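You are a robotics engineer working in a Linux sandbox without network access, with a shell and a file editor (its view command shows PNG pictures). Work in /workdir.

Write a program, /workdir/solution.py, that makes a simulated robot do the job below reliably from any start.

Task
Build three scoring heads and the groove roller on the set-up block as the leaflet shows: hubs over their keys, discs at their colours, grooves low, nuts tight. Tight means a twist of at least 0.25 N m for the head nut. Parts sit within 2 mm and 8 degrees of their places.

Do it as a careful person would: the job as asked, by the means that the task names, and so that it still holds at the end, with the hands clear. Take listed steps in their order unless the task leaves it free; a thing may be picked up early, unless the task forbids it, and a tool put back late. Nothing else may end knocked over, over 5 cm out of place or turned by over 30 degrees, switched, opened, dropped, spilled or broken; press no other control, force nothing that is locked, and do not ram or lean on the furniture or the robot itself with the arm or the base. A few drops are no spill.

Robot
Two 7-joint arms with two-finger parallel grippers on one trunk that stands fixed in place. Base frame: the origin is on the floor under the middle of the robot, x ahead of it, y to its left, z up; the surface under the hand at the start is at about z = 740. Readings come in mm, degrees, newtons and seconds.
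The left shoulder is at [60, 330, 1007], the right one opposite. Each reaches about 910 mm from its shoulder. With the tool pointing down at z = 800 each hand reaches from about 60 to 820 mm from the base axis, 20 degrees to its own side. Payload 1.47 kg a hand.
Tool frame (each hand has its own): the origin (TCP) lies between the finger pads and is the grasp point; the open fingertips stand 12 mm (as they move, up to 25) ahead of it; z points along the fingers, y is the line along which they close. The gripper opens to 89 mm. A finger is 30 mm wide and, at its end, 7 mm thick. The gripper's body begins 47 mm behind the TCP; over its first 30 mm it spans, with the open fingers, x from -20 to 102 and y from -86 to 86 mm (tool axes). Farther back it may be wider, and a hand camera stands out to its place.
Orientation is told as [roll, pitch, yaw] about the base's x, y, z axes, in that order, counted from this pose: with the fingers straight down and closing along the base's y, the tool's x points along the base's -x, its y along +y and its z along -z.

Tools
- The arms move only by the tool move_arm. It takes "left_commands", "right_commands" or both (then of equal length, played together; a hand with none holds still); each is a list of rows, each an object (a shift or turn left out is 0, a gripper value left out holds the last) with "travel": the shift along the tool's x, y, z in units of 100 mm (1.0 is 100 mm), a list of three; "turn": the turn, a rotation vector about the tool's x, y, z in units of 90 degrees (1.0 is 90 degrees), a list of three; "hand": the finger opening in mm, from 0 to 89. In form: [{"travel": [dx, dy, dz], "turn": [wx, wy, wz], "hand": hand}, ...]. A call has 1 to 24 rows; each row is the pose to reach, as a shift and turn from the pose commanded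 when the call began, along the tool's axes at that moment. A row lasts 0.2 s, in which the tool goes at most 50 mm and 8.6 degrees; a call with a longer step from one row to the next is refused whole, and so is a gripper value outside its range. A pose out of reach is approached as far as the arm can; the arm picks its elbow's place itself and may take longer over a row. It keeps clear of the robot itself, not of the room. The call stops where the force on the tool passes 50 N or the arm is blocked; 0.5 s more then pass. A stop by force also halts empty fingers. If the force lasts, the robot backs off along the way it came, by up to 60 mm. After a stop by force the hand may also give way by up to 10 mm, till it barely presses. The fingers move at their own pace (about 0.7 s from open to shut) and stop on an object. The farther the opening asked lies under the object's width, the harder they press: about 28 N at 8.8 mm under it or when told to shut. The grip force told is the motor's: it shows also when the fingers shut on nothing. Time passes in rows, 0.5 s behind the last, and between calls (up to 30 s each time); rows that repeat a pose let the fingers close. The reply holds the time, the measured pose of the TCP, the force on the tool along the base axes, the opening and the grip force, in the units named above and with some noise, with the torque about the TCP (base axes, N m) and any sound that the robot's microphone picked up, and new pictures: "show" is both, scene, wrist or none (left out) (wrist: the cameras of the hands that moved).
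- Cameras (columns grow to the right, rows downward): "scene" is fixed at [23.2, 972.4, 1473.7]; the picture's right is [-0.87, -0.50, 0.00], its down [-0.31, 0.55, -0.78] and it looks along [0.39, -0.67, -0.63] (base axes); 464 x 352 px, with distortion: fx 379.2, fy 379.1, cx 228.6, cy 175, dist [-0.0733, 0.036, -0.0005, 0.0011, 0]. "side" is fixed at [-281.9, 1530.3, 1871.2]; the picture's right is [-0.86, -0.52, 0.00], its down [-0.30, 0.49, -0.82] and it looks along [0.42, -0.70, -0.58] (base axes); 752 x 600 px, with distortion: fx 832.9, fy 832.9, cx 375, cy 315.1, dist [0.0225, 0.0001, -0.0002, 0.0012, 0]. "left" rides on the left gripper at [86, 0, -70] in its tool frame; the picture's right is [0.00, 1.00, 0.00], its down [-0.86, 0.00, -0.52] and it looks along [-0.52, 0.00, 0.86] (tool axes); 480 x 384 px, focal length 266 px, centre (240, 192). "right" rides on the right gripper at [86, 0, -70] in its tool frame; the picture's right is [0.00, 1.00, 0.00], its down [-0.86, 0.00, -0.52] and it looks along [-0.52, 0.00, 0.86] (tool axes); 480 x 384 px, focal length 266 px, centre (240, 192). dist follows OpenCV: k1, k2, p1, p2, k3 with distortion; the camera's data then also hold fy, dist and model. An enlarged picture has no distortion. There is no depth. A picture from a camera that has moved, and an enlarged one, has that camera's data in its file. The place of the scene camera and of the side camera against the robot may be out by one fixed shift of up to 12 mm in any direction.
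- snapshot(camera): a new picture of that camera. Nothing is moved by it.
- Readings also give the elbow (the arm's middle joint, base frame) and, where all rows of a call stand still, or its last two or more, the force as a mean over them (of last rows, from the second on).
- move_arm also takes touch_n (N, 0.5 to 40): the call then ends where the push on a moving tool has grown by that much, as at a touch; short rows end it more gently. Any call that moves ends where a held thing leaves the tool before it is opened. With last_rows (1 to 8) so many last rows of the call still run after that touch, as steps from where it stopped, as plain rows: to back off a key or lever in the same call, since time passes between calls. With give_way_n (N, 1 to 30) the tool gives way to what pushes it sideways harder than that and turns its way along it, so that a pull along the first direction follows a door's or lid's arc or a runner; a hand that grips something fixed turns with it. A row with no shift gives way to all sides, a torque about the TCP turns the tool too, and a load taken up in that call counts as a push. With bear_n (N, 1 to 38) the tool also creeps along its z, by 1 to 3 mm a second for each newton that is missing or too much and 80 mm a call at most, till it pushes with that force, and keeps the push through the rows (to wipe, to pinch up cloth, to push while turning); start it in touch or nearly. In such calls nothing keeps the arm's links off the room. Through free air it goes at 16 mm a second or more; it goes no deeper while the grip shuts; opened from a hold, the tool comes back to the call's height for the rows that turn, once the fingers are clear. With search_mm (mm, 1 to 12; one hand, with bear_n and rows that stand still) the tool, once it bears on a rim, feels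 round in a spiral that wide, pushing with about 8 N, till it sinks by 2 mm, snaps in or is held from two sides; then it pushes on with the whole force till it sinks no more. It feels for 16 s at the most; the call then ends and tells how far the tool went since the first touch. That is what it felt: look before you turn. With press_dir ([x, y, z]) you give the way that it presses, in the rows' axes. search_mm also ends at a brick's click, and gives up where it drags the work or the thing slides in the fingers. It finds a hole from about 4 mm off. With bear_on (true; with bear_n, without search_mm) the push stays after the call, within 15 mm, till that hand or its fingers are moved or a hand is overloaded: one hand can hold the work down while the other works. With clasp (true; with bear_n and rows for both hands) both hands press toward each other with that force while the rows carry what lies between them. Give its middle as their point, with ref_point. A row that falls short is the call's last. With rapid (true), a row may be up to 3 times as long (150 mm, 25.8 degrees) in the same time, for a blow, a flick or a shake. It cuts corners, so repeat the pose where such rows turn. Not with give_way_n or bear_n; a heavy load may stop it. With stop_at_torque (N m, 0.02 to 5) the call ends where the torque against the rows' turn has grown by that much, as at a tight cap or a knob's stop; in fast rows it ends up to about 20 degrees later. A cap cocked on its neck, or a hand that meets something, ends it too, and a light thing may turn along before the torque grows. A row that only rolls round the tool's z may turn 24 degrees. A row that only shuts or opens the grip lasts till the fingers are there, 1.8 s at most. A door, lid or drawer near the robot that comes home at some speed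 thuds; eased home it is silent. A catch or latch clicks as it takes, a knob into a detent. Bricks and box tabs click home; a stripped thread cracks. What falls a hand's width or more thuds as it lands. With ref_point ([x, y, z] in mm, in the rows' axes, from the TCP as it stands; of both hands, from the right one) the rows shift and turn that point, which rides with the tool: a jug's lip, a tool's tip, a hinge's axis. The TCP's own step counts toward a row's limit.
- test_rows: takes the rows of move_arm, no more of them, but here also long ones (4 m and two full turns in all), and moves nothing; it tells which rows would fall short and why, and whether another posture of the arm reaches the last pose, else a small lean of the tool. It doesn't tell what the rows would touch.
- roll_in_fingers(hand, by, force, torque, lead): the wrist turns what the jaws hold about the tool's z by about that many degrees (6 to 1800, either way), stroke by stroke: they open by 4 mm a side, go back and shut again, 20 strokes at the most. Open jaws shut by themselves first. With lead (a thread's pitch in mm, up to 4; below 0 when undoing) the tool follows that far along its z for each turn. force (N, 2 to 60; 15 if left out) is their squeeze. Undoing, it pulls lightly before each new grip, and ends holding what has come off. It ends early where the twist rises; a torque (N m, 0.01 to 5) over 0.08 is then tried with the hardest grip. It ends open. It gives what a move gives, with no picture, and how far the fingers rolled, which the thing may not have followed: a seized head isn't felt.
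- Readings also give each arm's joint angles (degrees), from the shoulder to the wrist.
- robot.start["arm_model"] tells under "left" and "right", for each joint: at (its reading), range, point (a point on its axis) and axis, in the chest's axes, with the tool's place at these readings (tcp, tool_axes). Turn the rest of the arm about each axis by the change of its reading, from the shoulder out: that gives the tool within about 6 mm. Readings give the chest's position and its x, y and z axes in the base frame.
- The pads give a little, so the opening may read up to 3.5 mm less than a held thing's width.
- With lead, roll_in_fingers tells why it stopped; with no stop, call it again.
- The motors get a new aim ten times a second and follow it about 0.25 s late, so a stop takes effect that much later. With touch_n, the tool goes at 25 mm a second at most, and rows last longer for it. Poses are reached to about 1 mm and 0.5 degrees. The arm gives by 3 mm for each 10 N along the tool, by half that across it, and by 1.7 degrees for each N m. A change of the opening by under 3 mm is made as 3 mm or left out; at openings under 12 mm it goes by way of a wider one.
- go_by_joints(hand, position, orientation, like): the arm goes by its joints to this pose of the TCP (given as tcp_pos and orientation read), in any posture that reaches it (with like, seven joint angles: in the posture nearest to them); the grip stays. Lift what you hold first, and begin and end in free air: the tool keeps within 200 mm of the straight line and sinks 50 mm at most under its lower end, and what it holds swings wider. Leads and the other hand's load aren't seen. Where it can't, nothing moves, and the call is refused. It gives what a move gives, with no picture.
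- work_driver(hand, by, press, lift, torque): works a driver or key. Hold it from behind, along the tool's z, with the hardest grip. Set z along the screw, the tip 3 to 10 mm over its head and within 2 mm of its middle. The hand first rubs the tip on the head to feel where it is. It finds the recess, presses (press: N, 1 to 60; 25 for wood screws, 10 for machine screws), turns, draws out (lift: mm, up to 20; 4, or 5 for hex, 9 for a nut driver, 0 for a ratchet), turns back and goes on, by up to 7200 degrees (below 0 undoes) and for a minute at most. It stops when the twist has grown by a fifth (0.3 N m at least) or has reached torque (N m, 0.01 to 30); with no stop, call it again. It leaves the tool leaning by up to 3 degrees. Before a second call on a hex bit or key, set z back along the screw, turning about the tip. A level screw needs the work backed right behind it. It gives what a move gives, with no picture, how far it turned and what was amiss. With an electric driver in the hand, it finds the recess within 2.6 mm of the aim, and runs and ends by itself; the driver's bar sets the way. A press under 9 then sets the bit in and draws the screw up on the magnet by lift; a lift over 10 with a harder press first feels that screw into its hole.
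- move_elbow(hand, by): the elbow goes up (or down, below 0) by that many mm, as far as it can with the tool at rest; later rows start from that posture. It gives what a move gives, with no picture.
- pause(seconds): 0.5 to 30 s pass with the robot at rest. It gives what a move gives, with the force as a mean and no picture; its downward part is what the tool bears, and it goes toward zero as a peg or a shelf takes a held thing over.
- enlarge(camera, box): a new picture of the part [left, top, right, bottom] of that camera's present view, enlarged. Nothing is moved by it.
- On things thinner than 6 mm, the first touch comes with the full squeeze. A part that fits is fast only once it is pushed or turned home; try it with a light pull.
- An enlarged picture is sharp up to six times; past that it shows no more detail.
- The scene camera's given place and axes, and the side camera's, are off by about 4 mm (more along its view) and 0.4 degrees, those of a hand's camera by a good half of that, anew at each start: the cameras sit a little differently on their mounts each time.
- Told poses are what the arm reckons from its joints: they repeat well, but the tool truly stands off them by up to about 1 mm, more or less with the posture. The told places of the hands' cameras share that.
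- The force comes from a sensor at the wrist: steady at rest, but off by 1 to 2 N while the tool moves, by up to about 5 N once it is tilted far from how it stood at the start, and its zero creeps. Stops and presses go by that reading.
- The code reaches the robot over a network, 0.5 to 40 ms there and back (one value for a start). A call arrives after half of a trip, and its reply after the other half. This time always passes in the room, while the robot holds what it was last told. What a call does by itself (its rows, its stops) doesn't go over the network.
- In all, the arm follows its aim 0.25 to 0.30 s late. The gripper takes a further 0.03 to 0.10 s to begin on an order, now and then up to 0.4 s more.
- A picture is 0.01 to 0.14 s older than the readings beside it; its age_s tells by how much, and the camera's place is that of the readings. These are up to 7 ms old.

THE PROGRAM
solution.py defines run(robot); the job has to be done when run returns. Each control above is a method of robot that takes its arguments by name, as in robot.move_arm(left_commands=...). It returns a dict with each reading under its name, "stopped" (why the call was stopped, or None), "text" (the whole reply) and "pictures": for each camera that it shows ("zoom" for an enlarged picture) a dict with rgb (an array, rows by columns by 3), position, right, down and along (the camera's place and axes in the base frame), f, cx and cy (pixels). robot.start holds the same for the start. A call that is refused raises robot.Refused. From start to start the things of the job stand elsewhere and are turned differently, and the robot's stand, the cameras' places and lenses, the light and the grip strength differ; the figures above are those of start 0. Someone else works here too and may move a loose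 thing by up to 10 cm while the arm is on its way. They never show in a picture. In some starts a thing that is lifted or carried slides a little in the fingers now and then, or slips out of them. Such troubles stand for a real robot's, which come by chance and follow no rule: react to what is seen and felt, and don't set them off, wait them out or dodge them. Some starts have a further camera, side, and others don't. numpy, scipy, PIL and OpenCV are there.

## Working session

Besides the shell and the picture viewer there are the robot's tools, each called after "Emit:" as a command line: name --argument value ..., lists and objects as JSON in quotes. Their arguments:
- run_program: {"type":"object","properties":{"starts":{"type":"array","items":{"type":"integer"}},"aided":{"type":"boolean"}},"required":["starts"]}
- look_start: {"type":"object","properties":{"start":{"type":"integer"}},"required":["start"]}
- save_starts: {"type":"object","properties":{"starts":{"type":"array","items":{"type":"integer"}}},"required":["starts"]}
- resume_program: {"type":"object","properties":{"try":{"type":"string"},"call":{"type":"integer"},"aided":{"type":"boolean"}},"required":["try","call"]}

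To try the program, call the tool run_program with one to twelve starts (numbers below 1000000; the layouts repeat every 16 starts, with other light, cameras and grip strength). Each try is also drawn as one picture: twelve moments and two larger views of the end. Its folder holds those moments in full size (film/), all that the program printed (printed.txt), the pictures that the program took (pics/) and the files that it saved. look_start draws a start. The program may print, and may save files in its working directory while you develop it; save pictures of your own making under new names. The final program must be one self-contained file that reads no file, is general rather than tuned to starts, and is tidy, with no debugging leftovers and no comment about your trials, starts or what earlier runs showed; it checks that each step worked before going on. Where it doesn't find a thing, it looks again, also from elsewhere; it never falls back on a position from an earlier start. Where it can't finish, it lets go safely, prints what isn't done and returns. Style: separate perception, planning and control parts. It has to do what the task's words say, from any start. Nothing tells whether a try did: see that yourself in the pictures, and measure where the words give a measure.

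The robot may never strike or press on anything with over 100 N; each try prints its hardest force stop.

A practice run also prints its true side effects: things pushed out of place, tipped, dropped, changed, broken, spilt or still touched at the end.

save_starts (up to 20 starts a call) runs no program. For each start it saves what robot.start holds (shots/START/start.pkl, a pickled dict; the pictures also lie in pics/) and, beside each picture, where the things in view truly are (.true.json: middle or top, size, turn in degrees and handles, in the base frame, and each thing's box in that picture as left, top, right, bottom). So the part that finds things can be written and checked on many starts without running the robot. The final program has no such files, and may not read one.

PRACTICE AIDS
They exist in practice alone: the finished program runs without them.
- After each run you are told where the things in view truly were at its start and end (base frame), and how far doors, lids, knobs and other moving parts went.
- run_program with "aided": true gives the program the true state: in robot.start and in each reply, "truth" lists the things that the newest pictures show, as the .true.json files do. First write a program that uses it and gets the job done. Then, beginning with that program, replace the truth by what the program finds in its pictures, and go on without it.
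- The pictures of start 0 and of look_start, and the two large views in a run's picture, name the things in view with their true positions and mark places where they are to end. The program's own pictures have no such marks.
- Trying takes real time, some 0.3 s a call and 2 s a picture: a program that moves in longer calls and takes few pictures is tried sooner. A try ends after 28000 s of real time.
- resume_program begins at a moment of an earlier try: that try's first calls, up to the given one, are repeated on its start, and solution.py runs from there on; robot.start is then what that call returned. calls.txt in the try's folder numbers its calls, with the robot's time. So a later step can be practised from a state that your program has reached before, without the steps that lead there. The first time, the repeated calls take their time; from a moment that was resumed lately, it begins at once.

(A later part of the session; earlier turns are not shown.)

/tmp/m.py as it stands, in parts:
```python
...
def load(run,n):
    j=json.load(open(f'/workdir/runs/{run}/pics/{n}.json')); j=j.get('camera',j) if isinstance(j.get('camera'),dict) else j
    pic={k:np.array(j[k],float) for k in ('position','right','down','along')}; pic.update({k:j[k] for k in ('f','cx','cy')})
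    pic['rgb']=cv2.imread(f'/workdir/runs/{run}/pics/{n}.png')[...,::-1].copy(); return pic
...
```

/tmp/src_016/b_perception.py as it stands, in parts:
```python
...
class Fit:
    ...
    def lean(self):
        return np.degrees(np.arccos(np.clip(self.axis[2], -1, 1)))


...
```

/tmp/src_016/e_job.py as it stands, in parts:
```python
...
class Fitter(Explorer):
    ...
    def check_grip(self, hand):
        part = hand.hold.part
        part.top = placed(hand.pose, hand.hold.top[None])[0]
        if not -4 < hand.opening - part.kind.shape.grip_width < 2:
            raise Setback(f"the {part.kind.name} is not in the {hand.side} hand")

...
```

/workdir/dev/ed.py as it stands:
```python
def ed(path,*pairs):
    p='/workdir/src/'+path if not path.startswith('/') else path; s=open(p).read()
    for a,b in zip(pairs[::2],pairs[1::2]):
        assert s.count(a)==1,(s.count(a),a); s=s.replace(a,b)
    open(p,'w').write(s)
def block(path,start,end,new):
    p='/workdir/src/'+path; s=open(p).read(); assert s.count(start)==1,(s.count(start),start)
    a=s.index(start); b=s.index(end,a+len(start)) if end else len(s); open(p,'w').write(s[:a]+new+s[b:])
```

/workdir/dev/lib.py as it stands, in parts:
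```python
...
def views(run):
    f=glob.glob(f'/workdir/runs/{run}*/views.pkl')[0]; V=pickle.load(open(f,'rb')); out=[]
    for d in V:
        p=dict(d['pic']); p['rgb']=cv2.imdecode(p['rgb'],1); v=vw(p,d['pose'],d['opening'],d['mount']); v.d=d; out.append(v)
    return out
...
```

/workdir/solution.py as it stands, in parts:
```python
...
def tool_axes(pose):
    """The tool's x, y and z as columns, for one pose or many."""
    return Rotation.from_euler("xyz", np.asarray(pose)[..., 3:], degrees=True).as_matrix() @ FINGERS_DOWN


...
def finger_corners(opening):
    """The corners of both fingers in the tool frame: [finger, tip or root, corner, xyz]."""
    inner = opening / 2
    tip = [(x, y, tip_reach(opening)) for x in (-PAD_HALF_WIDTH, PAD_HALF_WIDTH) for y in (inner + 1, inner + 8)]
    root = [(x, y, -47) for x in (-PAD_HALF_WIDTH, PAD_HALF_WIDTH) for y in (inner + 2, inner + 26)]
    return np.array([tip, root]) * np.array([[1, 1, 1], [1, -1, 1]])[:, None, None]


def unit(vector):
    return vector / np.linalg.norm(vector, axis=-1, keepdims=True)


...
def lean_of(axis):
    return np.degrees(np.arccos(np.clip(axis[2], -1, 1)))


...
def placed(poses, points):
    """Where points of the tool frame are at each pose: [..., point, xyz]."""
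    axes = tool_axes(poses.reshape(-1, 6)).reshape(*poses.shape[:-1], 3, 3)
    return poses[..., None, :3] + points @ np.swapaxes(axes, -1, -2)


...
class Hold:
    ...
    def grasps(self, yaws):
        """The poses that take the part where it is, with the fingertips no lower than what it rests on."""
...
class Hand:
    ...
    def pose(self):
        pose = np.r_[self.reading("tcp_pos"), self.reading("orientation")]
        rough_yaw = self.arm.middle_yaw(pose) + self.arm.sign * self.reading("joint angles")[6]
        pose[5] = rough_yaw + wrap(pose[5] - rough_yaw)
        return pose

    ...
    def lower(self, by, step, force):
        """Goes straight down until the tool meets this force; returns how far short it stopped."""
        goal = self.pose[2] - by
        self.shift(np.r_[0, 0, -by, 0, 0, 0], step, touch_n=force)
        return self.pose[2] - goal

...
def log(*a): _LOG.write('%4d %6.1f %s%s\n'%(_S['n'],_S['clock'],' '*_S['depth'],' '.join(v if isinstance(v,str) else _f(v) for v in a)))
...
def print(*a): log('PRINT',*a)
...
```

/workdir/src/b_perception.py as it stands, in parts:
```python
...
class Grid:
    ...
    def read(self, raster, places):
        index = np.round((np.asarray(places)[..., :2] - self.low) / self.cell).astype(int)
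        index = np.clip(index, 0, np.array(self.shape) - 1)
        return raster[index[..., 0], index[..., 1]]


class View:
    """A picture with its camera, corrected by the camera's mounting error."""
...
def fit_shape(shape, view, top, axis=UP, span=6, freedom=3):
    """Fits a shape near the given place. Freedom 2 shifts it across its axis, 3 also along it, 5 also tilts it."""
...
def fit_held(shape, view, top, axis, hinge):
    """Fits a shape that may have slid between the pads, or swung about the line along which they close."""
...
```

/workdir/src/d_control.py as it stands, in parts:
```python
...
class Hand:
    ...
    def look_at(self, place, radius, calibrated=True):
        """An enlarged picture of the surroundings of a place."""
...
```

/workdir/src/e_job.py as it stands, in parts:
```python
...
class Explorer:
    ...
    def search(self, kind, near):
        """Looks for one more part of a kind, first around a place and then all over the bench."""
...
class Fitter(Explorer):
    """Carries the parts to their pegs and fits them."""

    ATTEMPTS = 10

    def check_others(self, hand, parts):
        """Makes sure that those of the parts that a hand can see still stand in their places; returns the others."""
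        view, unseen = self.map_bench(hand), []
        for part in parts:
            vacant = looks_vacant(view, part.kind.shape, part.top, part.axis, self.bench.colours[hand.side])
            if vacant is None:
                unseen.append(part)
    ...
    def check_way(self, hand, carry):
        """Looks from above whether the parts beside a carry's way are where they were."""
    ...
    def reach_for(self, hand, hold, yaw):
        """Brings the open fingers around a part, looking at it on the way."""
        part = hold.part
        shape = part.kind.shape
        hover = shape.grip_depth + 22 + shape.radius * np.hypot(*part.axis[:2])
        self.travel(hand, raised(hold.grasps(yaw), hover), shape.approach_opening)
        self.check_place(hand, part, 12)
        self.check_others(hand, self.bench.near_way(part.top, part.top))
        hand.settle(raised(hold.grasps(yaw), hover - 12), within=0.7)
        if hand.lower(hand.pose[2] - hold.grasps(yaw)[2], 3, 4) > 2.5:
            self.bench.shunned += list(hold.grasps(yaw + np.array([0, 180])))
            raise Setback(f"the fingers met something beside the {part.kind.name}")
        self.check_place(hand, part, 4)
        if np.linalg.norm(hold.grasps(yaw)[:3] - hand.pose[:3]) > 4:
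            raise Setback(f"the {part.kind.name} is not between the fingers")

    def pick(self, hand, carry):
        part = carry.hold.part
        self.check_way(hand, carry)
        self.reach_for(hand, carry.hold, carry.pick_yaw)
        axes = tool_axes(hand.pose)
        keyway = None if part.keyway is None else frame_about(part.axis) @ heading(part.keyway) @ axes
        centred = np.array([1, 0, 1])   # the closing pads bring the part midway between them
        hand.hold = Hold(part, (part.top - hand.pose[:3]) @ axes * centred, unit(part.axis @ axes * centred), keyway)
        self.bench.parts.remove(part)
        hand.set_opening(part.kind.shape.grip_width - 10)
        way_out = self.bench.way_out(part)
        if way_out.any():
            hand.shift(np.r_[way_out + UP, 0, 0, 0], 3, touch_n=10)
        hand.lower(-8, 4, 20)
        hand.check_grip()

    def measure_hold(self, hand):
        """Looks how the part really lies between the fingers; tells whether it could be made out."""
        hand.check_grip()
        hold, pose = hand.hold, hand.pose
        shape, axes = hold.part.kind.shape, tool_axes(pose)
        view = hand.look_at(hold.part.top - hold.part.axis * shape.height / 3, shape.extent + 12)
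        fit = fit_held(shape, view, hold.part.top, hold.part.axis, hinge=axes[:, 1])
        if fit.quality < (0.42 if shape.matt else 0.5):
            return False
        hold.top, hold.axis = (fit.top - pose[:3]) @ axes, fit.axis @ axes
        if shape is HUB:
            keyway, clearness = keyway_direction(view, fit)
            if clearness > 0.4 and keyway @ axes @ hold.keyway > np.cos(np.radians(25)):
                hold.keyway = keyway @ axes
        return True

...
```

View /tmp/a.png

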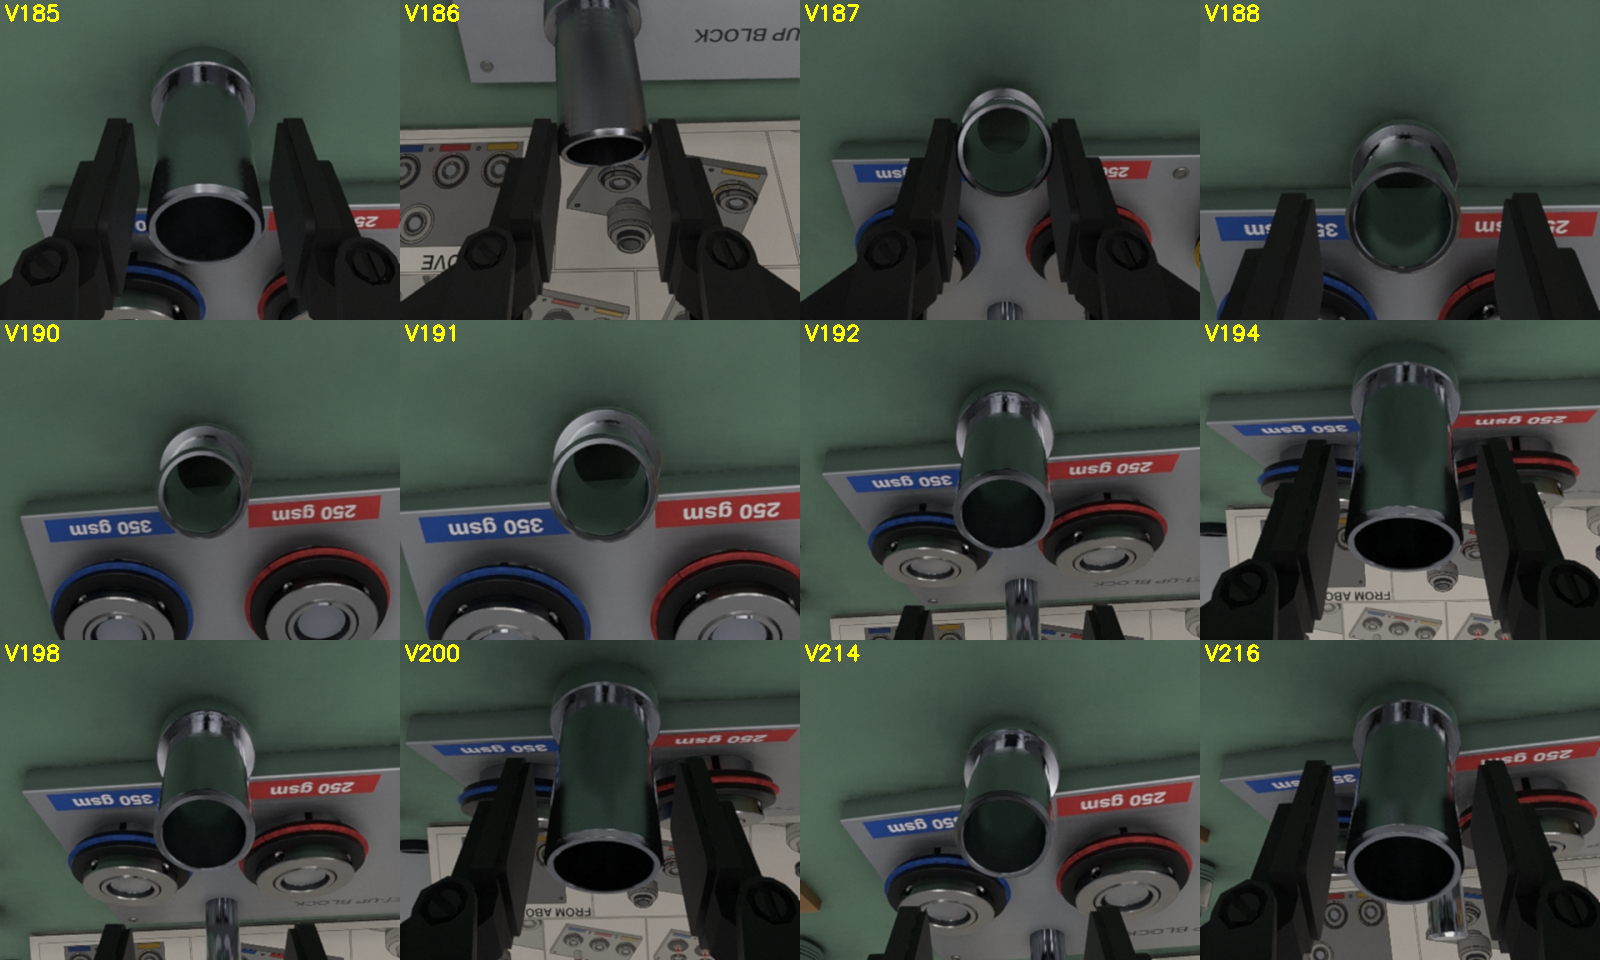

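View /tmp/b.png

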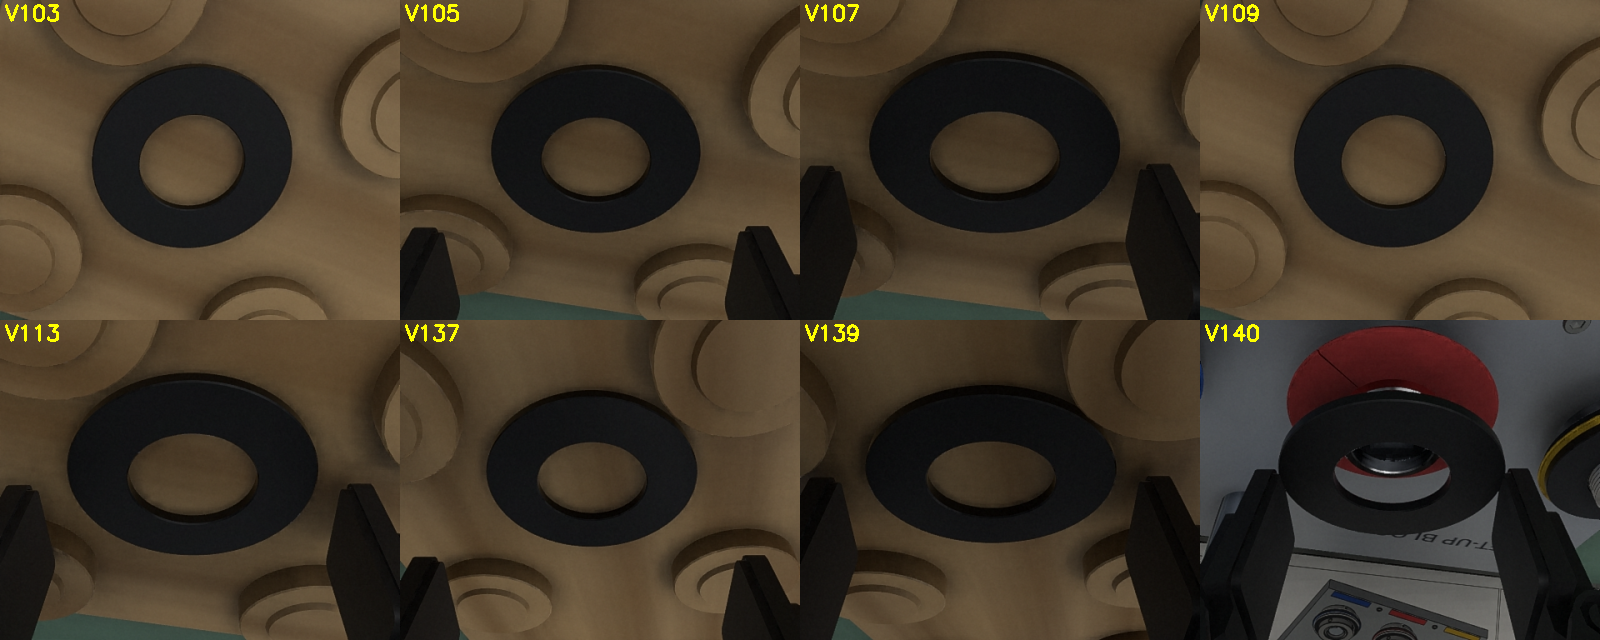

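```bash
cd /workdir && cat src/b_perception.py
```

```text
# ======================================================================================
# Perception
# ======================================================================================

class Grid:
    """A level raster over the bench: rows run along x, columns along y."""

    def __init__(self, low, high, cell):
        self.low, self.cell = np.array(low, float), cell
        self.xy = np.stack(np.meshgrid(*(np.arange(a, b, cell) for a, b in zip(low, high)), indexing="ij"), -1)
        self.shape = self.xy.shape[:2]

    def at_height(self, z):
        return np.dstack([self.xy, np.full(self.shape, z)])

    def brush(self, radius):
        size = 2 * int(radius / self.cell) + 1
        return cv2.getStructuringElement(cv2.MORPH_ELLIPSE, (size, size))

    def read(self, raster, places):
        index = np.round((np.asarray(places)[..., :2] - self.low) / self.cell).astype(int)
        index = np.clip(index, 0, np.array(self.shape) - 1)
        return raster[index[..., 0], index[..., 1]]


class View:
    """A picture with its camera, corrected by the camera's mounting error."""

    def __init__(self, picture, mount, fingers=()):
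        self.rgb = picture["rgb"]
        self.focal = picture["f"]
        self.centre = np.array([picture["cx"], picture["cy"]]) - 0.5
        told = Rotation.from_matrix(np.stack([picture["right"], picture["down"], picture["along"]], 1))
        self.origin = picture["position"] + told.apply(mount[:3])
        self.axes = (told * Rotation.from_rotvec(mount[3:], degrees=True)).as_matrix()
        self._smoothed = {}
        self.clear = np.ones(self.rgb.shape[:2], np.uint8)
        self.clear[:3] = self.clear[-3:] = self.clear[:, :3] = self.clear[:, -3:] = 0
        for corners in fingers:
            cv2.fillConvexPoly(self.clear, cv2.convexHull(self.project(corners).astype(np.int32)), 0)

    def project(self, points):
        local = (points - self.origin) @ self.axes
        return self.centre + self.focal * local[..., :2] / np.maximum(local[..., 2:], 1)

    def along_sight(self, point, z):
        """The place at height z that shows where the point does."""
        return self.origin + (point - self.origin) * (z - self.origin[2]) / (point[..., 2:] - self.origin[2])

    def pixel_size(self, point):
        return np.linalg.norm(point - self.origin) / self.focal

    def smoothed(self, sigma):
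        """The blurred picture, with its dark tones spread."""
        if sigma not in self._smoothed:
            self._smoothed[sigma] = cv2.GaussianBlur(16 * np.sqrt(self.rgb.astype(np.float32)), (0, 0), sigma)
        return self._smoothed[sigma]

    def sample(self, image, points, interpolation=cv2.INTER_LINEAR):
        """The image's values where a list or raster of points shows."""
        pixels = self.project(points).astype(np.float32)
        if pixels.ndim == 2:
            return cv2.remap(image, pixels[None], None, interpolation)[0]
        return cv2.remap(image, pixels, None, interpolation)

    def colours(self, points):
        return self.sample(self.rgb, points).astype(np.float32)

    def sees(self, points):
        return self.sample(self.clear, points, cv2.INTER_NEAREST) > 0


@dataclass
class Fit:
    """A shape laid over a picture: its top's middle, its axis, and the share of its edges found."""

    top: np.ndarray
    axis: np.ndarray
    quality: float


def hidden(shape, points, eye):
    """Which points the shape itself hides from the eye, both given in the shape's frame."""
    steps = np.r_[-1 if shape.matt else 0.25, 0.5, 1, np.arange(1.5, 90, 1.5)]
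    rays = points[:, None] + unit(eye - points)[:, None] * steps[:, None]
    radius, height = np.hypot(rays[..., 0], rays[..., 1]), rays[..., 2]
    inside = [(height > low) & (height < high) & (radius > inner + 0.05) & (radius < outer - 0.05)
              for low, high, inner, outer in shape.solids]
    return np.any(inside, axis=(0, 2))


def outline(shape, view, top, axis, count=90):
    """Points on the shape's visible edges (from its top), their tangents and their weights."""
    frame = frame_about(axis)
    angles = np.linspace(0, 360, count, endpoint=False)
    edges = shape.edges + shape.fine_edges
    points = np.concatenate([radius * heading(angles) + height * UP for radius, height, _ in edges])
    tangents = np.tile(heading(angles + 90), (len(edges), 1))
    weights = np.repeat([weight for _, _, weight in edges], count)
    shown = ~hidden(shape, points, (view.origin - top) @ frame) & view.sees(top + points @ frame.T)
    return points[shown] @ frame.T, tangents[shown] @ frame.T, weights[shown]


def nearest_edges(view, points, tangents, reach):
    """Looks across each outline point for an edge: its pixel, its normal and its strength."""
    pixels = view.project(points)
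    along = unit(view.project(points + 0.1 * tangents) - pixels)
    normals = along[:, ::-1] * [1, -1]
    steps = np.arange(-reach - 1.5, reach + 1.6, 0.5)
    lines = [(pixels + shift * along)[:, None] + normals[:, None] * steps[:, None] for shift in (-3, -1, 1, 3)]
    profile = np.mean([cv2.remap(view.smoothed(1.2), line.astype(np.float32), None, cv2.INTER_LINEAR,
                                 borderMode=cv2.BORDER_REPLICATE) for line in lines], axis=0)
    slope = np.linalg.norm(profile[:, 4:] - profile[:, :-4], axis=2) / 2
    before, here, after, steps = slope[:, :-2], slope[:, 1:-1], slope[:, 2:], steps[3:-3]
    merit = ((here >= after) & (here > before)) * here / (here + 4) * np.exp(-0.5 * (steps / reach) ** 2)
    best = np.arange(len(points)), merit.argmax(1)
    before, here, after = before[best], here[best], after[best]
    curvature = np.minimum(before - 2 * here + after, -1e-6)
    offset = steps[best[1]] + 0.5 * np.clip(0.5 * (before - after) / curvature, -1, 1)
    return pixels + normals * offset[:, None], normals, (merit[best] > 0) * here ** 2 / (here ** 2 + 4)


def slide_onto_edges(shape, view, top, axis, span):
    """Shifts the shape across its axis, by up to span, to where its outline meets most edges."""
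    points, tangents, weights = outline(shape, view, top, axis, 48)
    if len(points) < 10:
        return top
    along = unit(view.project(top + points + 0.1 * tangents) - view.project(top + points))[..., None]
    while span > 0.7:
        step = span / 8
        sigma = round(max(1.2, 0.7 * step / view.pixel_size(top)), 1)
        offsets = np.linspace(-span, span, 17)
        shifts = np.stack(np.meshgrid(offsets, offsets), -1).reshape(-1, 2) @ frame_about(axis).T[:2]
        du, dv = (view.sample(cv2.Sobel(view.smoothed(sigma), cv2.CV_32F, *order) * sigma / 8,
                              top + points + shifts[:, None]) for order in ((1, 0), (0, 1)))
        across = np.linalg.norm(du * along[:, 1] - dv * along[:, 0], axis=2)
        lengthwise = np.linalg.norm(du * along[:, 0] + dv * along[:, 1], axis=2)
        edge = np.maximum(across - lengthwise, 0)
        top = top + shifts[((edge / (edge + 5)) @ weights).argmax()]
        span = 1.5 * step
    return top


def fit_shape(shape, view, top, axis=UP, span=6, freedom=3):
    """Fits a shape near the given place. Freedom 2 shifts it across its axis, 3 also along it, 5 also tilts it."""
    top = slide_onto_edges(shape, view, np.array(top, float), axis, span)
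    pixel = view.pixel_size(top)
    for reach in (1.2, 0.9, 0.6, 0.4, 0.4, 0.4):
        reach = max(reach, 2 * pixel)
        points, tangents, weights = outline(shape, view, top, axis)
        if len(points) < 30:
            return Fit(top, axis, 0.0)
        found, normals, strength = nearest_edges(view, top + points, tangents, reach / pixel)
        frame = frame_about(axis).T
        motions = [*frame, np.cross(frame[0], points) / 25, np.cross(frame[1], points) / 25][:freedom]
        start, *moved = (((view.project(top + points + 0.01 * motion) - found) * normals).sum(1) * pixel
                         for motion in [0, *motions])
        jacobian = (np.array(moved) - start).T / 0.01
        change = np.zeros(5)
        for _ in range(8):
            miss = start + jacobian @ change[:freedom]
            trusted = jacobian.T * weights * strength / (1 + (4 * miss / reach) ** 2)
            change[:freedom] = np.linalg.solve(trusted @ jacobian + 1e-3 * np.eye(freedom), -trusted @ start)
        top = top + change[:3] @ frame
        axis = Rotation.from_rotvec(change[3:] @ frame[:2] / 25).apply(axis)
    return Fit(top, axis, float(np.average(strength * (np.abs(miss) < max(0.2, pixel)), weights=weights)))


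def fit_leaning(shape, view, top, axis, span):
    """Fits a shape with the given axis, or with another if the picture speaks clearly for that."""
    as_expected = fit_shape(shape, view, top, axis, span)
    free = fit_shape(shape, view, as_expected.top, axis, span=0, freedom=5)
    margin = -0.05 if shape is SLEEVE else 0.06
    return free if free.quality > as_expected.quality + margin else as_expected


def fit_held(shape, view, top, axis, hinge):
    """Fits a shape that may have slid between the pads, or swung about the line along which they close."""
    as_expected = fit_leaning(shape, view, top, axis, 3)
    pivot = top - axis * min(shape.grip_depth, shape.height) / 2
    turns = Rotation.from_rotvec(np.outer(np.arange(-30, 31, 6), hinge), degrees=True)
    fits = [fit_shape(shape, view, pivot + turn.apply(top - pivot) + rise * axis, turn.apply(axis), 10, freedom=5)
            for turn in turns for rise in (-6, 0, 6)]
    plausible = [fit for fit in fits if abs((fit.top - top) @ hinge) < 3 and abs((fit.axis - axis) @ hinge) < 0.1
                 and fit.axis @ unit(view.origin - fit.top) > 0.25]
    best = max(plausible, key=lambda fit: fit.quality, default=as_expected)
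    return best if best.quality > as_expected.quality + 0.06 else as_expected


def colourfulness(rgb):
    """How yellow, red and blue the colours are, each from 0 to 1."""
    red, green, blue = np.moveaxis(rgb, -1, 0)
    leads = {"yellow": np.minimum(red, 1.15 * green) - blue - 2 * np.abs(red - 1.15 * green),
             "red": red - np.maximum(green, blue) - 2 * np.maximum(green - blue, 0),
             "blue": blue - np.maximum(red, green) + 0.5 * np.minimum(green - red, blue - green)}
    return {name: np.clip(lead / (rgb.max(-1) + 20), 0, 1) for name, lead in leads.items()}


def peaks(score, grid, count, spacing):
    """The highest local maxima of a raster, as (value, place)."""
    size = int(spacing / grid.cell) | 1
    tops = (score >= cv2.dilate(score, np.ones((size, size), np.uint8))) & (score > 0)
    values, places = score[tops], grid.xy[tops]
    return [(values[i], places[i]) for i in np.argsort(-values)[:count]]


def find_labels(view):
    """Finds the row of three coloured labels on the block: (score, {colour: place}), best first."""
    grid = Grid((250, -600), (1000, 800), 2)
    plane = grid.at_height(NOMINAL_BENCH_Z + BLOCK_HEIGHT)
    bars = {}
    for name, amount in colourfulness(view.colours(plane)).items():
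        mean = cv2.blur(amount, (25, 5))
        beside = np.max([np.roll(mean, shift, 0) for shift in (-9, 9, -18, -27)], axis=0)
        bars[name] = peaks(mean - 2 * beside, grid, 6, 50)
    rows = []
    for trio in itertools.product(*bars.values()):
        places = np.array(sorted((place for _, place in trio), key=lambda place: place[1]))
        steps = np.diff(places, axis=0)
        if np.abs(np.linalg.norm(steps, axis=1) - LABEL_SPACING).max() < 14 and abs(steps[0, 0] - steps[1, 0]) < 10:
            rows.append((min(value for value, _ in trio), {name: place for name, (_, place) in zip(bars, trio)}))
    return sorted(rows, key=lambda row: -row[0])


def edge_directions(view, plane):
    """The picture's edges laid on a plane: their doubled angle as a complex number, zero where there is none."""
    image = cv2.GaussianBlur(view.sample(view.smoothed(0.6), plane), (0, 0), 0.7)
    dx, dy = (cv2.Sobel(image, cv2.CV_32F, *order) / 8 for order in ((0, 1), (1, 0)))
    return ((dx + 1j * dy) ** 2).sum(2) * view.sees(plane) / ((dx * dx + dy * dy).sum(2) + 30)


def match_outline(edges, offsets, tangents, weights):
    """For each cell, how well the edges follow an outline laid around it; offsets are in cells."""
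    half = int(np.abs(offsets).max()) + 4
    stamp = np.zeros((2 * half + 1, 2 * half + 1), complex)
    np.add.at(stamp, tuple(np.round(offsets[:, :2] + half).astype(int).T),
              -weights * np.exp(2j * np.radians(direction_of(tangents))) / weights.sum())
    return sum(cv2.filter2D(np.float32(part(edges)), -1, cv2.GaussianBlur(np.float32(part(stamp)), (0, 0), 0.9),
                            borderType=cv2.BORDER_CONSTANT) for part in (np.real, np.imag))


def circle_scores(shape, view, grid, top_z):
    """For each cell, how well the picture's edges match the upright shape standing there."""
    circle = heading(np.arange(0, 360, 2))
    scores = [match_outline(edge_directions(view, grid.at_height(top_z + height)), circle * radius / grid.cell,
                            np.cross(UP, circle), np.ones(len(circle))) for radius, height, _ in shape.edges]
    return np.average(scores, axis=0, weights=[weight for _, _, weight in shape.edges]).astype(np.float32)


def likely_places(view, grid, bench_z, kinds):
    """Where a wide picture may show upright parts of these kinds: their tops, likeliest first."""
    found = []
    for shape, top_z in {(kind.shape, kind.laid_out_top(bench_z)) for kind in kinds}:
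        scores = circle_scores(shape, view, grid, top_z)
        found += [(score, np.r_[place, top_z]) for score, place in peaks(scores, grid, 14, 30)]
    return [top for score, top in sorted(found, key=lambda item: -item[0]) if score > 0.36]


def axis_choices(greatest_lean, step=8):
    """Directions spread evenly around the upright."""
    return [np.cos(np.radians(lean)) * UP + np.sin(np.radians(lean)) * heading(azimuth)
            for lean in range(0, greatest_lean + 1, step)
            for azimuth in np.linspace(0, 360, int(360 * np.sin(np.radians(lean)) / step) + 1, endpoint=False)]


def likely_poses(shape, view, place, span, floors):
    """Ways in which a shape may lie around a place, resting at one of the floors' heights; likeliest first."""
    grid = Grid(place[:2] - span - 50, place[:2] + span + 50, 1.2)
    edges = edge_directions(view, grid.at_height(place[2]))
    allowed = apart(grid.xy, place) < span
    guesses = []
    for axis, floor in itertools.product(axis_choices(48 if shape.thin else 120), floors):
        top = view.along_sight(place, floor - shape.rims(axis)[:, 2].min())
        points, tangents, weights = outline(shape, view, top, axis, 72)
        if axis @ unit(view.origin - top) < 0.3 or len(points) < 50:
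            continue
        here, ahead = (view.along_sight(top + points + shift, place[2]) for shift in (0, tangents))
        score = match_outline(edges, (here - place) / grid.cell, ahead - here, weights) * allowed
        guesses += [Fit(view.along_sight(np.r_[spot, place[2]], top[2]), axis, value * (1 - lean_of(axis) / 600))
                    for value, spot in peaks(score, grid, 6, 20)]
    return sorted(guesses, key=lambda guess: -guess.quality)


def face_colour(view, top, axis):
    """The colour of the disc whose middle this is, as far as its face is in sight, or None if it has none."""
    face = top + 26 * heading(np.arange(0, 360, 10)) @ frame_about(axis).T
    seen = view.sees(face)
    if not seen.any():
        return None
    amounts = {name: np.percentile(amount, 30) for name, amount in colourfulness(view.colours(face[seen])).items()}
    name = max(amounts, key=amounts.get)
    return name if amounts[name] > 0.12 else None


def shows(kind, view, fit, least_quality):
    """Whether a fit has found a part of this kind."""
    return fit.quality > least_quality and (not kind.shape.thin or face_colour(view, fit.top, fit.axis) == kind.colour)


def identify(view, place, supports):
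    """Which upright part an enlarged picture shows near a place: (kind, fit), or None."""
    fits, found = {}, []
    for kind in KINDS.values():
        shape, tops = kind.shape, np.array(supports) + kind.shape.height
        if shape not in fits:
            guess = view.along_sight(place, tops.max() if kind.raised else tops.min())
            fits[shape] = fit_shape(shape, view, guess, span=12)
        fit = fits[shape]
        in_sight = view.sees(fit.top + shape.radius * heading(np.arange(0, 360, 10))).mean()
        if shows(kind, view, fit, 0.52) and in_sight > 0.5 and np.abs(tops - fit.top[2]).min() < 9:
            found.append((kind, fit))
    return max(found, key=lambda finding: finding[1].quality, default=None)


def keyway_direction(view, fit):
    """The way a hub's keyway points, from the notch in its rim and the black mark on its flange.

    Returns the direction as a vector, and how clearly it beats any other.
    """
    frame = frame_about(fit.axis)
    directions = heading(np.arange(360))
    darkness = np.zeros(360)
    for radii, height, half_width, weight in (((13.5, 14.1, 14.7), 0, 15, 1), ((20, 22, 24), -18, 5, 1.5)):
        points = np.concatenate([radius * directions + height * UP for radius in radii])
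        shown = ~hidden(HUB, points, (view.origin - fit.top) @ frame) & view.sees(fit.top + points @ frame.T)
        brightness = np.log(view.colours(fit.top + points @ frame.T).sum(1) + 30).reshape(len(radii), 360)
        shown = minimum_filter1d(shown.reshape(len(radii), 360), 2 * half_width + 11, mode="wrap")
        inside = uniform_filter1d(brightness, 2 * half_width + 1, mode="wrap")
        beside = [np.roll(uniform_filter1d(brightness, 5, mode="wrap"), side * (half_width + 3), 1) for side in (-1, 1)]
        darkness += weight * ((np.minimum(*beside) - inside) * shown).mean(0)
    best = darkness.argmax()
    offsets = wrap(np.arange(360) - best)
    crest = np.maximum(darkness - 0.6 * darkness[best], 1e-9) * (np.abs(offsets) < 12)
    clearness = darkness[best] - darkness[np.abs(offsets) > 25].max()
    return frame @ heading(best + np.average(offsets, weights=crest)), clearness


def solve_mount(sightings, heights):
    """Finds a hand camera's mounting error from fits made with its told place.

    Each sighting is (name of a fixed thing, view, fitted place); heights are the things' true
    heights as far as known. Returns the error (a shift and a turn in the camera's axes), the
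    things' places and how far each sighting disagrees.
    """
    names = list(dict.fromkeys(name for name, _, _ in sightings))

    def corrected(mount):
        turn = Rotation.from_rotvec(mount[3:], degrees=True)
        return np.array([view.origin + view.axes @ (mount[:3] + turn.apply((top - view.origin) @ view.axes))
                         for _, view, top in sightings])

    def misses(unknowns):
        miss = corrected(unknowns[:6]) - unknowns[6:].reshape(-1, 3)[[names.index(name) for name, _, _ in sightings]]
        rays = unit(np.array([top - view.origin for _, view, top in sightings]))
        return miss - 0.7 * rays * (miss * rays).sum(1, keepdims=True)

    def surprises(unknowns):
        off_height = [unknowns[8 + 3 * names.index(name)] - z for name, z in heights.items()]
        off_mount = unknowns[:6] / np.repeat([2.5, 0.25], 3)
        return np.r_[misses(unknowns).ravel() / 0.25, np.array(off_height) / 0.1, off_mount]

    rough = {name: top for name, _, top in sightings}
    guess = np.r_[np.zeros(6), np.ravel([rough[name] for name in names])]
    solution = least_squares(surprises, guess, loss="soft_l1").x
    return solution[:6], dict(zip(names, solution[6:].reshape(-1, 3))), np.linalg.norm(misses(solution), axis=1)


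def tint(rgb):
    """Colour without brightness."""
    logs = np.log(rgb + 8)
    return logs - logs.mean(-1, keepdims=True)


def bare_bench(view, points, bench_colour):
    """At which of the points the picture shows the bench's own top."""
    rgb = view.sample(cv2.GaussianBlur(view.rgb, (0, 0), 1), points).astype(np.float32)
    alike = np.linalg.norm(tint(rgb) - tint(bench_colour), axis=-1) < 0.45 * np.linalg.norm(tint(bench_colour))
    return view.sees(points) & alike & (rgb.sum(-1) > 0.5 * bench_colour.sum())


def looks_vacant(view, shape, top, axis, bench_colour):
    """Whether the picture shows mostly bench where a shape should stand; None if the place is out of sight."""
    points = top + np.concatenate([shape.rims(axis) * [scale, scale, 1] for scale in (1, 0.85)])
    seen = view.sees(points)
    return bool(bare_bench(view, points[seen], bench_colour).mean() > 0.5) if seen.mean() > 0.5 else None
```

```bash
cd /workdir && python3 - <<'E'
exec(open('dev/ed.py').read())
ed('b_perception.py',"""    fits = [fit_shape(shape, view, pivot + turn.apply(top - pivot) + rise * axis, turn.apply(axis), 10, freedom=5)
            for turn in turns for rise in (-6, 0, 6)]
""","""    fits = [fit_shape(shape, view, pivot + turn.apply(top + rise * axis - pivot), turn.apply(axis), 10, freedom=5)
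            for turn in turns for rise in np.arange(6, -shape.grip_depth - 1, -6)]
""")
ed('e_job.py',"""        if hand.lower(hand.pose[2] - hold.grasps(yaw)[2], 3, 4) > 2.5:
            self.bench.shunned += list(hold.grasps(yaw + np.array([0, 180])))
            raise""","""        if hand.lower(hand.pose[2] - hold.grasps(yaw)[2], 3, 4) > 2.5:
            raise""")
ed('e_job.py',"""    def pick(self, hand, carry):
        part = carry.hold.part
        self.check_way(hand, carry)
        self.reach_for(hand, carry.hold, carry.pick_yaw)
        axes = tool_axes(hand.pose)
""","""    def lift(self, hand, part):
        \"\"\"Closes the fingers on the part between them and lifts it.\"\"\"
        axes = tool_axes(hand.pose)
""")
ed('e_job.py',"""        hand.lower(-8, 4, 20)
        hand.check_grip()

""","""        hand.lower(-8, 4, 20)
        hand.check_grip()

    def pick(self, hand, carry):
        \"\"\"Picks a part up. If that fails, the next looks and grips there will come from another side.\"\"\"
        self.check_way(hand, carry)
        try:
            self.reach_for(hand, carry.hold, carry.pick_yaw)
            self.lift(hand, carry.hold.part)
        except Setback:
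            self.bench.shunned += list(carry.hold.grasps(carry.pick_yaw + np.array([0, 180])))
            raise

""")
ed('e_job.py',"ATTEMPTS = 10","ATTEMPTS = 15")
E
./build.sh; cp solution.py /tmp/newsol.py
cat > /tmp/reg_held.py <<'E'
import sys,re,glob,pickle,cv2,numpy as np
sys.path.insert(0,'/tmp'); sys.dont_write_bytecode=True
import newsol as S
from multiprocessing import Pool
SH=dict(hub=S.HUB,washer=S.WASHER,disc=S.DISC,nut=S.NUT,sleeve=S.SLEEVE,roller=S.ROLLER,collar=S.COLLAR)
def one(run):
    cv2.setNumThreads(1)
    V=pickle.load(open(run+'/views.pkl','rb')); out=[]
    for l in open(run+'/log.txt'):
        m=re.search(r'fit_held (\w+) V(\d+) \[(.*?)\] \[(.*?)\] = fit\[(.*?)\].*lean(\S+) q(\S+)',l)
        if not m: continue
        name,n=m[1],int(m[2]); v=V[n]
        top,axis,old=(np.array(m[k].split(),float) for k in (3,4,5)); axis=S.unit(axis)
        pic=dict(v['pic']); pic['rgb']=cv2.imdecode(pic['rgb'],1)
        fingers=S.placed(v['pose'],S.finger_corners(v['opening']).reshape(-1,3)).reshape(2,-1,3)
        f=S.fit_held(SH[name],S.View(pic,v['mount'],fingers),top,axis,S.tool_axes(v['pose'])[:,1])
        d=np.linalg.norm(f.top-old)
        out.append((run,name,n,round(d,1),m[6],m[7],round(S.lean_of(f.axis),1),round(f.quality,2),np.round(f.top,1).tolist()))
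    return out
if __name__=='__main__':
    runs=sorted(glob.glob('runs/038*')+glob.glob('runs/034*'))
    with Pool(4) as p: R=sum(p.map(one,runs),[])
    print(len(R))
    for r in R:
        if r[3]>0.5 or abs(float(r[4])-r[6])>1.5: print(r)
E
nproc; time python3 /tmp/reg_held.py
```

```text
2
179
('runs/034_start301', 'washer', 68, np.float64(1.1), '0.0', '0.56', np.float64(2.5), 0.61, [646.7, 313.2, 796.3])
('runs/034_start301', 'washer', 110, np.float64(0.9), '0.8', '0.65', np.float64(0.3), 0.59, [646.2, 219.5, 793.2])
('runs/034_start301', 'sleeve', 163, np.float64(1.2), '0.9', '0.79', np.float64(0.4), 0.74, [740.7, 170.6, 891.0])
('runs/038_start407', 'sleeve', 186, np.float64(14.7), '7.5', '0.33', np.float64(29.1), 0.44, [684.4, 22.1, 868.0])
('runs/038_start407', 'sleeve', 187, np.float64(9.2), '31.1', '0.43', np.float64(29.6), 0.76, [488.5, 25.1, 806.0])
('runs/038_start411', 'washer', 110, np.float64(2.3), '10.1', '0.65', np.float64(8.4), 0.63, [553.3, 174.7, 799.6])
real	1m33.082s
user	2m55.441s
sys	0m4.989s
```

```bash
cd /workdir && python3 - <<'E'
exec(open('dev/ed.py').read())
ed('e_job.py',"""        view = hand.look_at(hold.part.top - hold.part.axis * shape.height / 3, shape.extent + 12)
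        fit = fit_held(shape, view, hold.part.top, hold.part.axis, hinge=axes[:, 1])
        if fit.quality < (0.42 if shape.matt else 0.5):
            return False
""","""        for margin in (12, 32):
            view = hand.look_at(hold.part.top - hold.part.axis * shape.height / 3, shape.extent + margin)
            fit = fit_held(shape, view, hold.part.top, hold.part.axis, hinge=axes[:, 1])
            if fit.quality > (0.42 if shape.matt else 0.5):
                break
        else:
            return False
""")
E
sed -n '/def reach_for/,/def let_go/p' src/e_job.py; awk 'length>120{print FILENAME": "FNR}' src/*.py; ./build.sh dev/x_log.py dev/x_reach.py
```

```text
    def reach_for(self, hand, hold, yaw):
        """Brings the open fingers around a part, looking at it on the way."""
        part = hold.part
        shape = part.kind.shape
        hover = shape.grip_depth + 22 + shape.radius * np.hypot(*part.axis[:2])
        self.travel(hand, raised(hold.grasps(yaw), hover), shape.approach_opening)
        self.check_place(hand, part, 12)
        self.check_others(hand, self.bench.near_way(part.top, part.top))
        hand.settle(raised(hold.grasps(yaw), hover - 12), within=0.7)
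        if hand.lower(hand.pose[2] - hold.grasps(yaw)[2], 3, 4) > 2.5:
            raise Setback(f"the fingers met something beside the {part.kind.name}")
        self.check_place(hand, part, 4)
        if np.linalg.norm(hold.grasps(yaw)[:3] - hand.pose[:3]) > 4:
            raise Setback(f"the {part.kind.name} is not between the fingers")

    def lift(self, hand, part):
        """Closes the fingers on the part between them and lifts it."""
        axes = tool_axes(hand.pose)
        keyway = None if part.keyway is None else frame_about(part.axis) @ heading(part.keyway) @ axes
        centred = np.array([1, 0, 1])   # the closing pads bring the part midway between them
        hand.hold = Hold(part, (part.top - hand.pose[:3]) @ axes * centred, unit(part.axis @ axes * centred), keyway)
        self.bench.parts.remove(part)
        hand.set_opening(part.kind.shape.grip_width - 10)
        way_out = self.bench.way_out(part)
        if way_out.any():
            hand.shift(np.r_[way_out + UP, 0, 0, 0], 3, touch_n=10)
        hand.lower(-8, 4, 20)
        hand.check_grip()

    def pick(self, hand, carry):
        """Picks a part up. If that fails, the next looks and grips there will come from another side."""
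        self.check_way(hand, carry)
        try:
            self.reach_for(hand, carry.hold, carry.pick_yaw)
            self.lift(hand, carry.hold.part)
        except Setback:
            self.bench.shunned += list(carry.hold.grasps(carry.pick_yaw + np.array([0, 180])))
            raise

    def measure_hold(self, hand):
        """Looks how the part really lies between the fingers; tells whether it could be made out."""
        hand.check_grip()
        hold, pose = hand.hold, hand.pose
        shape, axes = hold.part.kind.shape, tool_axes(pose)
        for margin in (12, 32):
            view = hand.look_at(hold.part.top - hold.part.axis * shape.height / 3, shape.extent + margin)
            fit = fit_held(shape, view, hold.part.top, hold.part.axis, hinge=axes[:, 1])
            if fit.quality > (0.42 if shape.matt else 0.5):
                break
        else:
            return False
        hold.top, hold.axis = (fit.top - pose[:3]) @ axes, fit.axis @ axes
        if shape is HUB:
            keyway, clearness = keyway_direction(view, fit)
            if clearness > 0.4 and keyway @ axes @ hold.keyway > np.cos(np.radians(25)):
                hold.keyway = keyway @ axes
        return True

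    def let_go(self, hand, resting_top):
```

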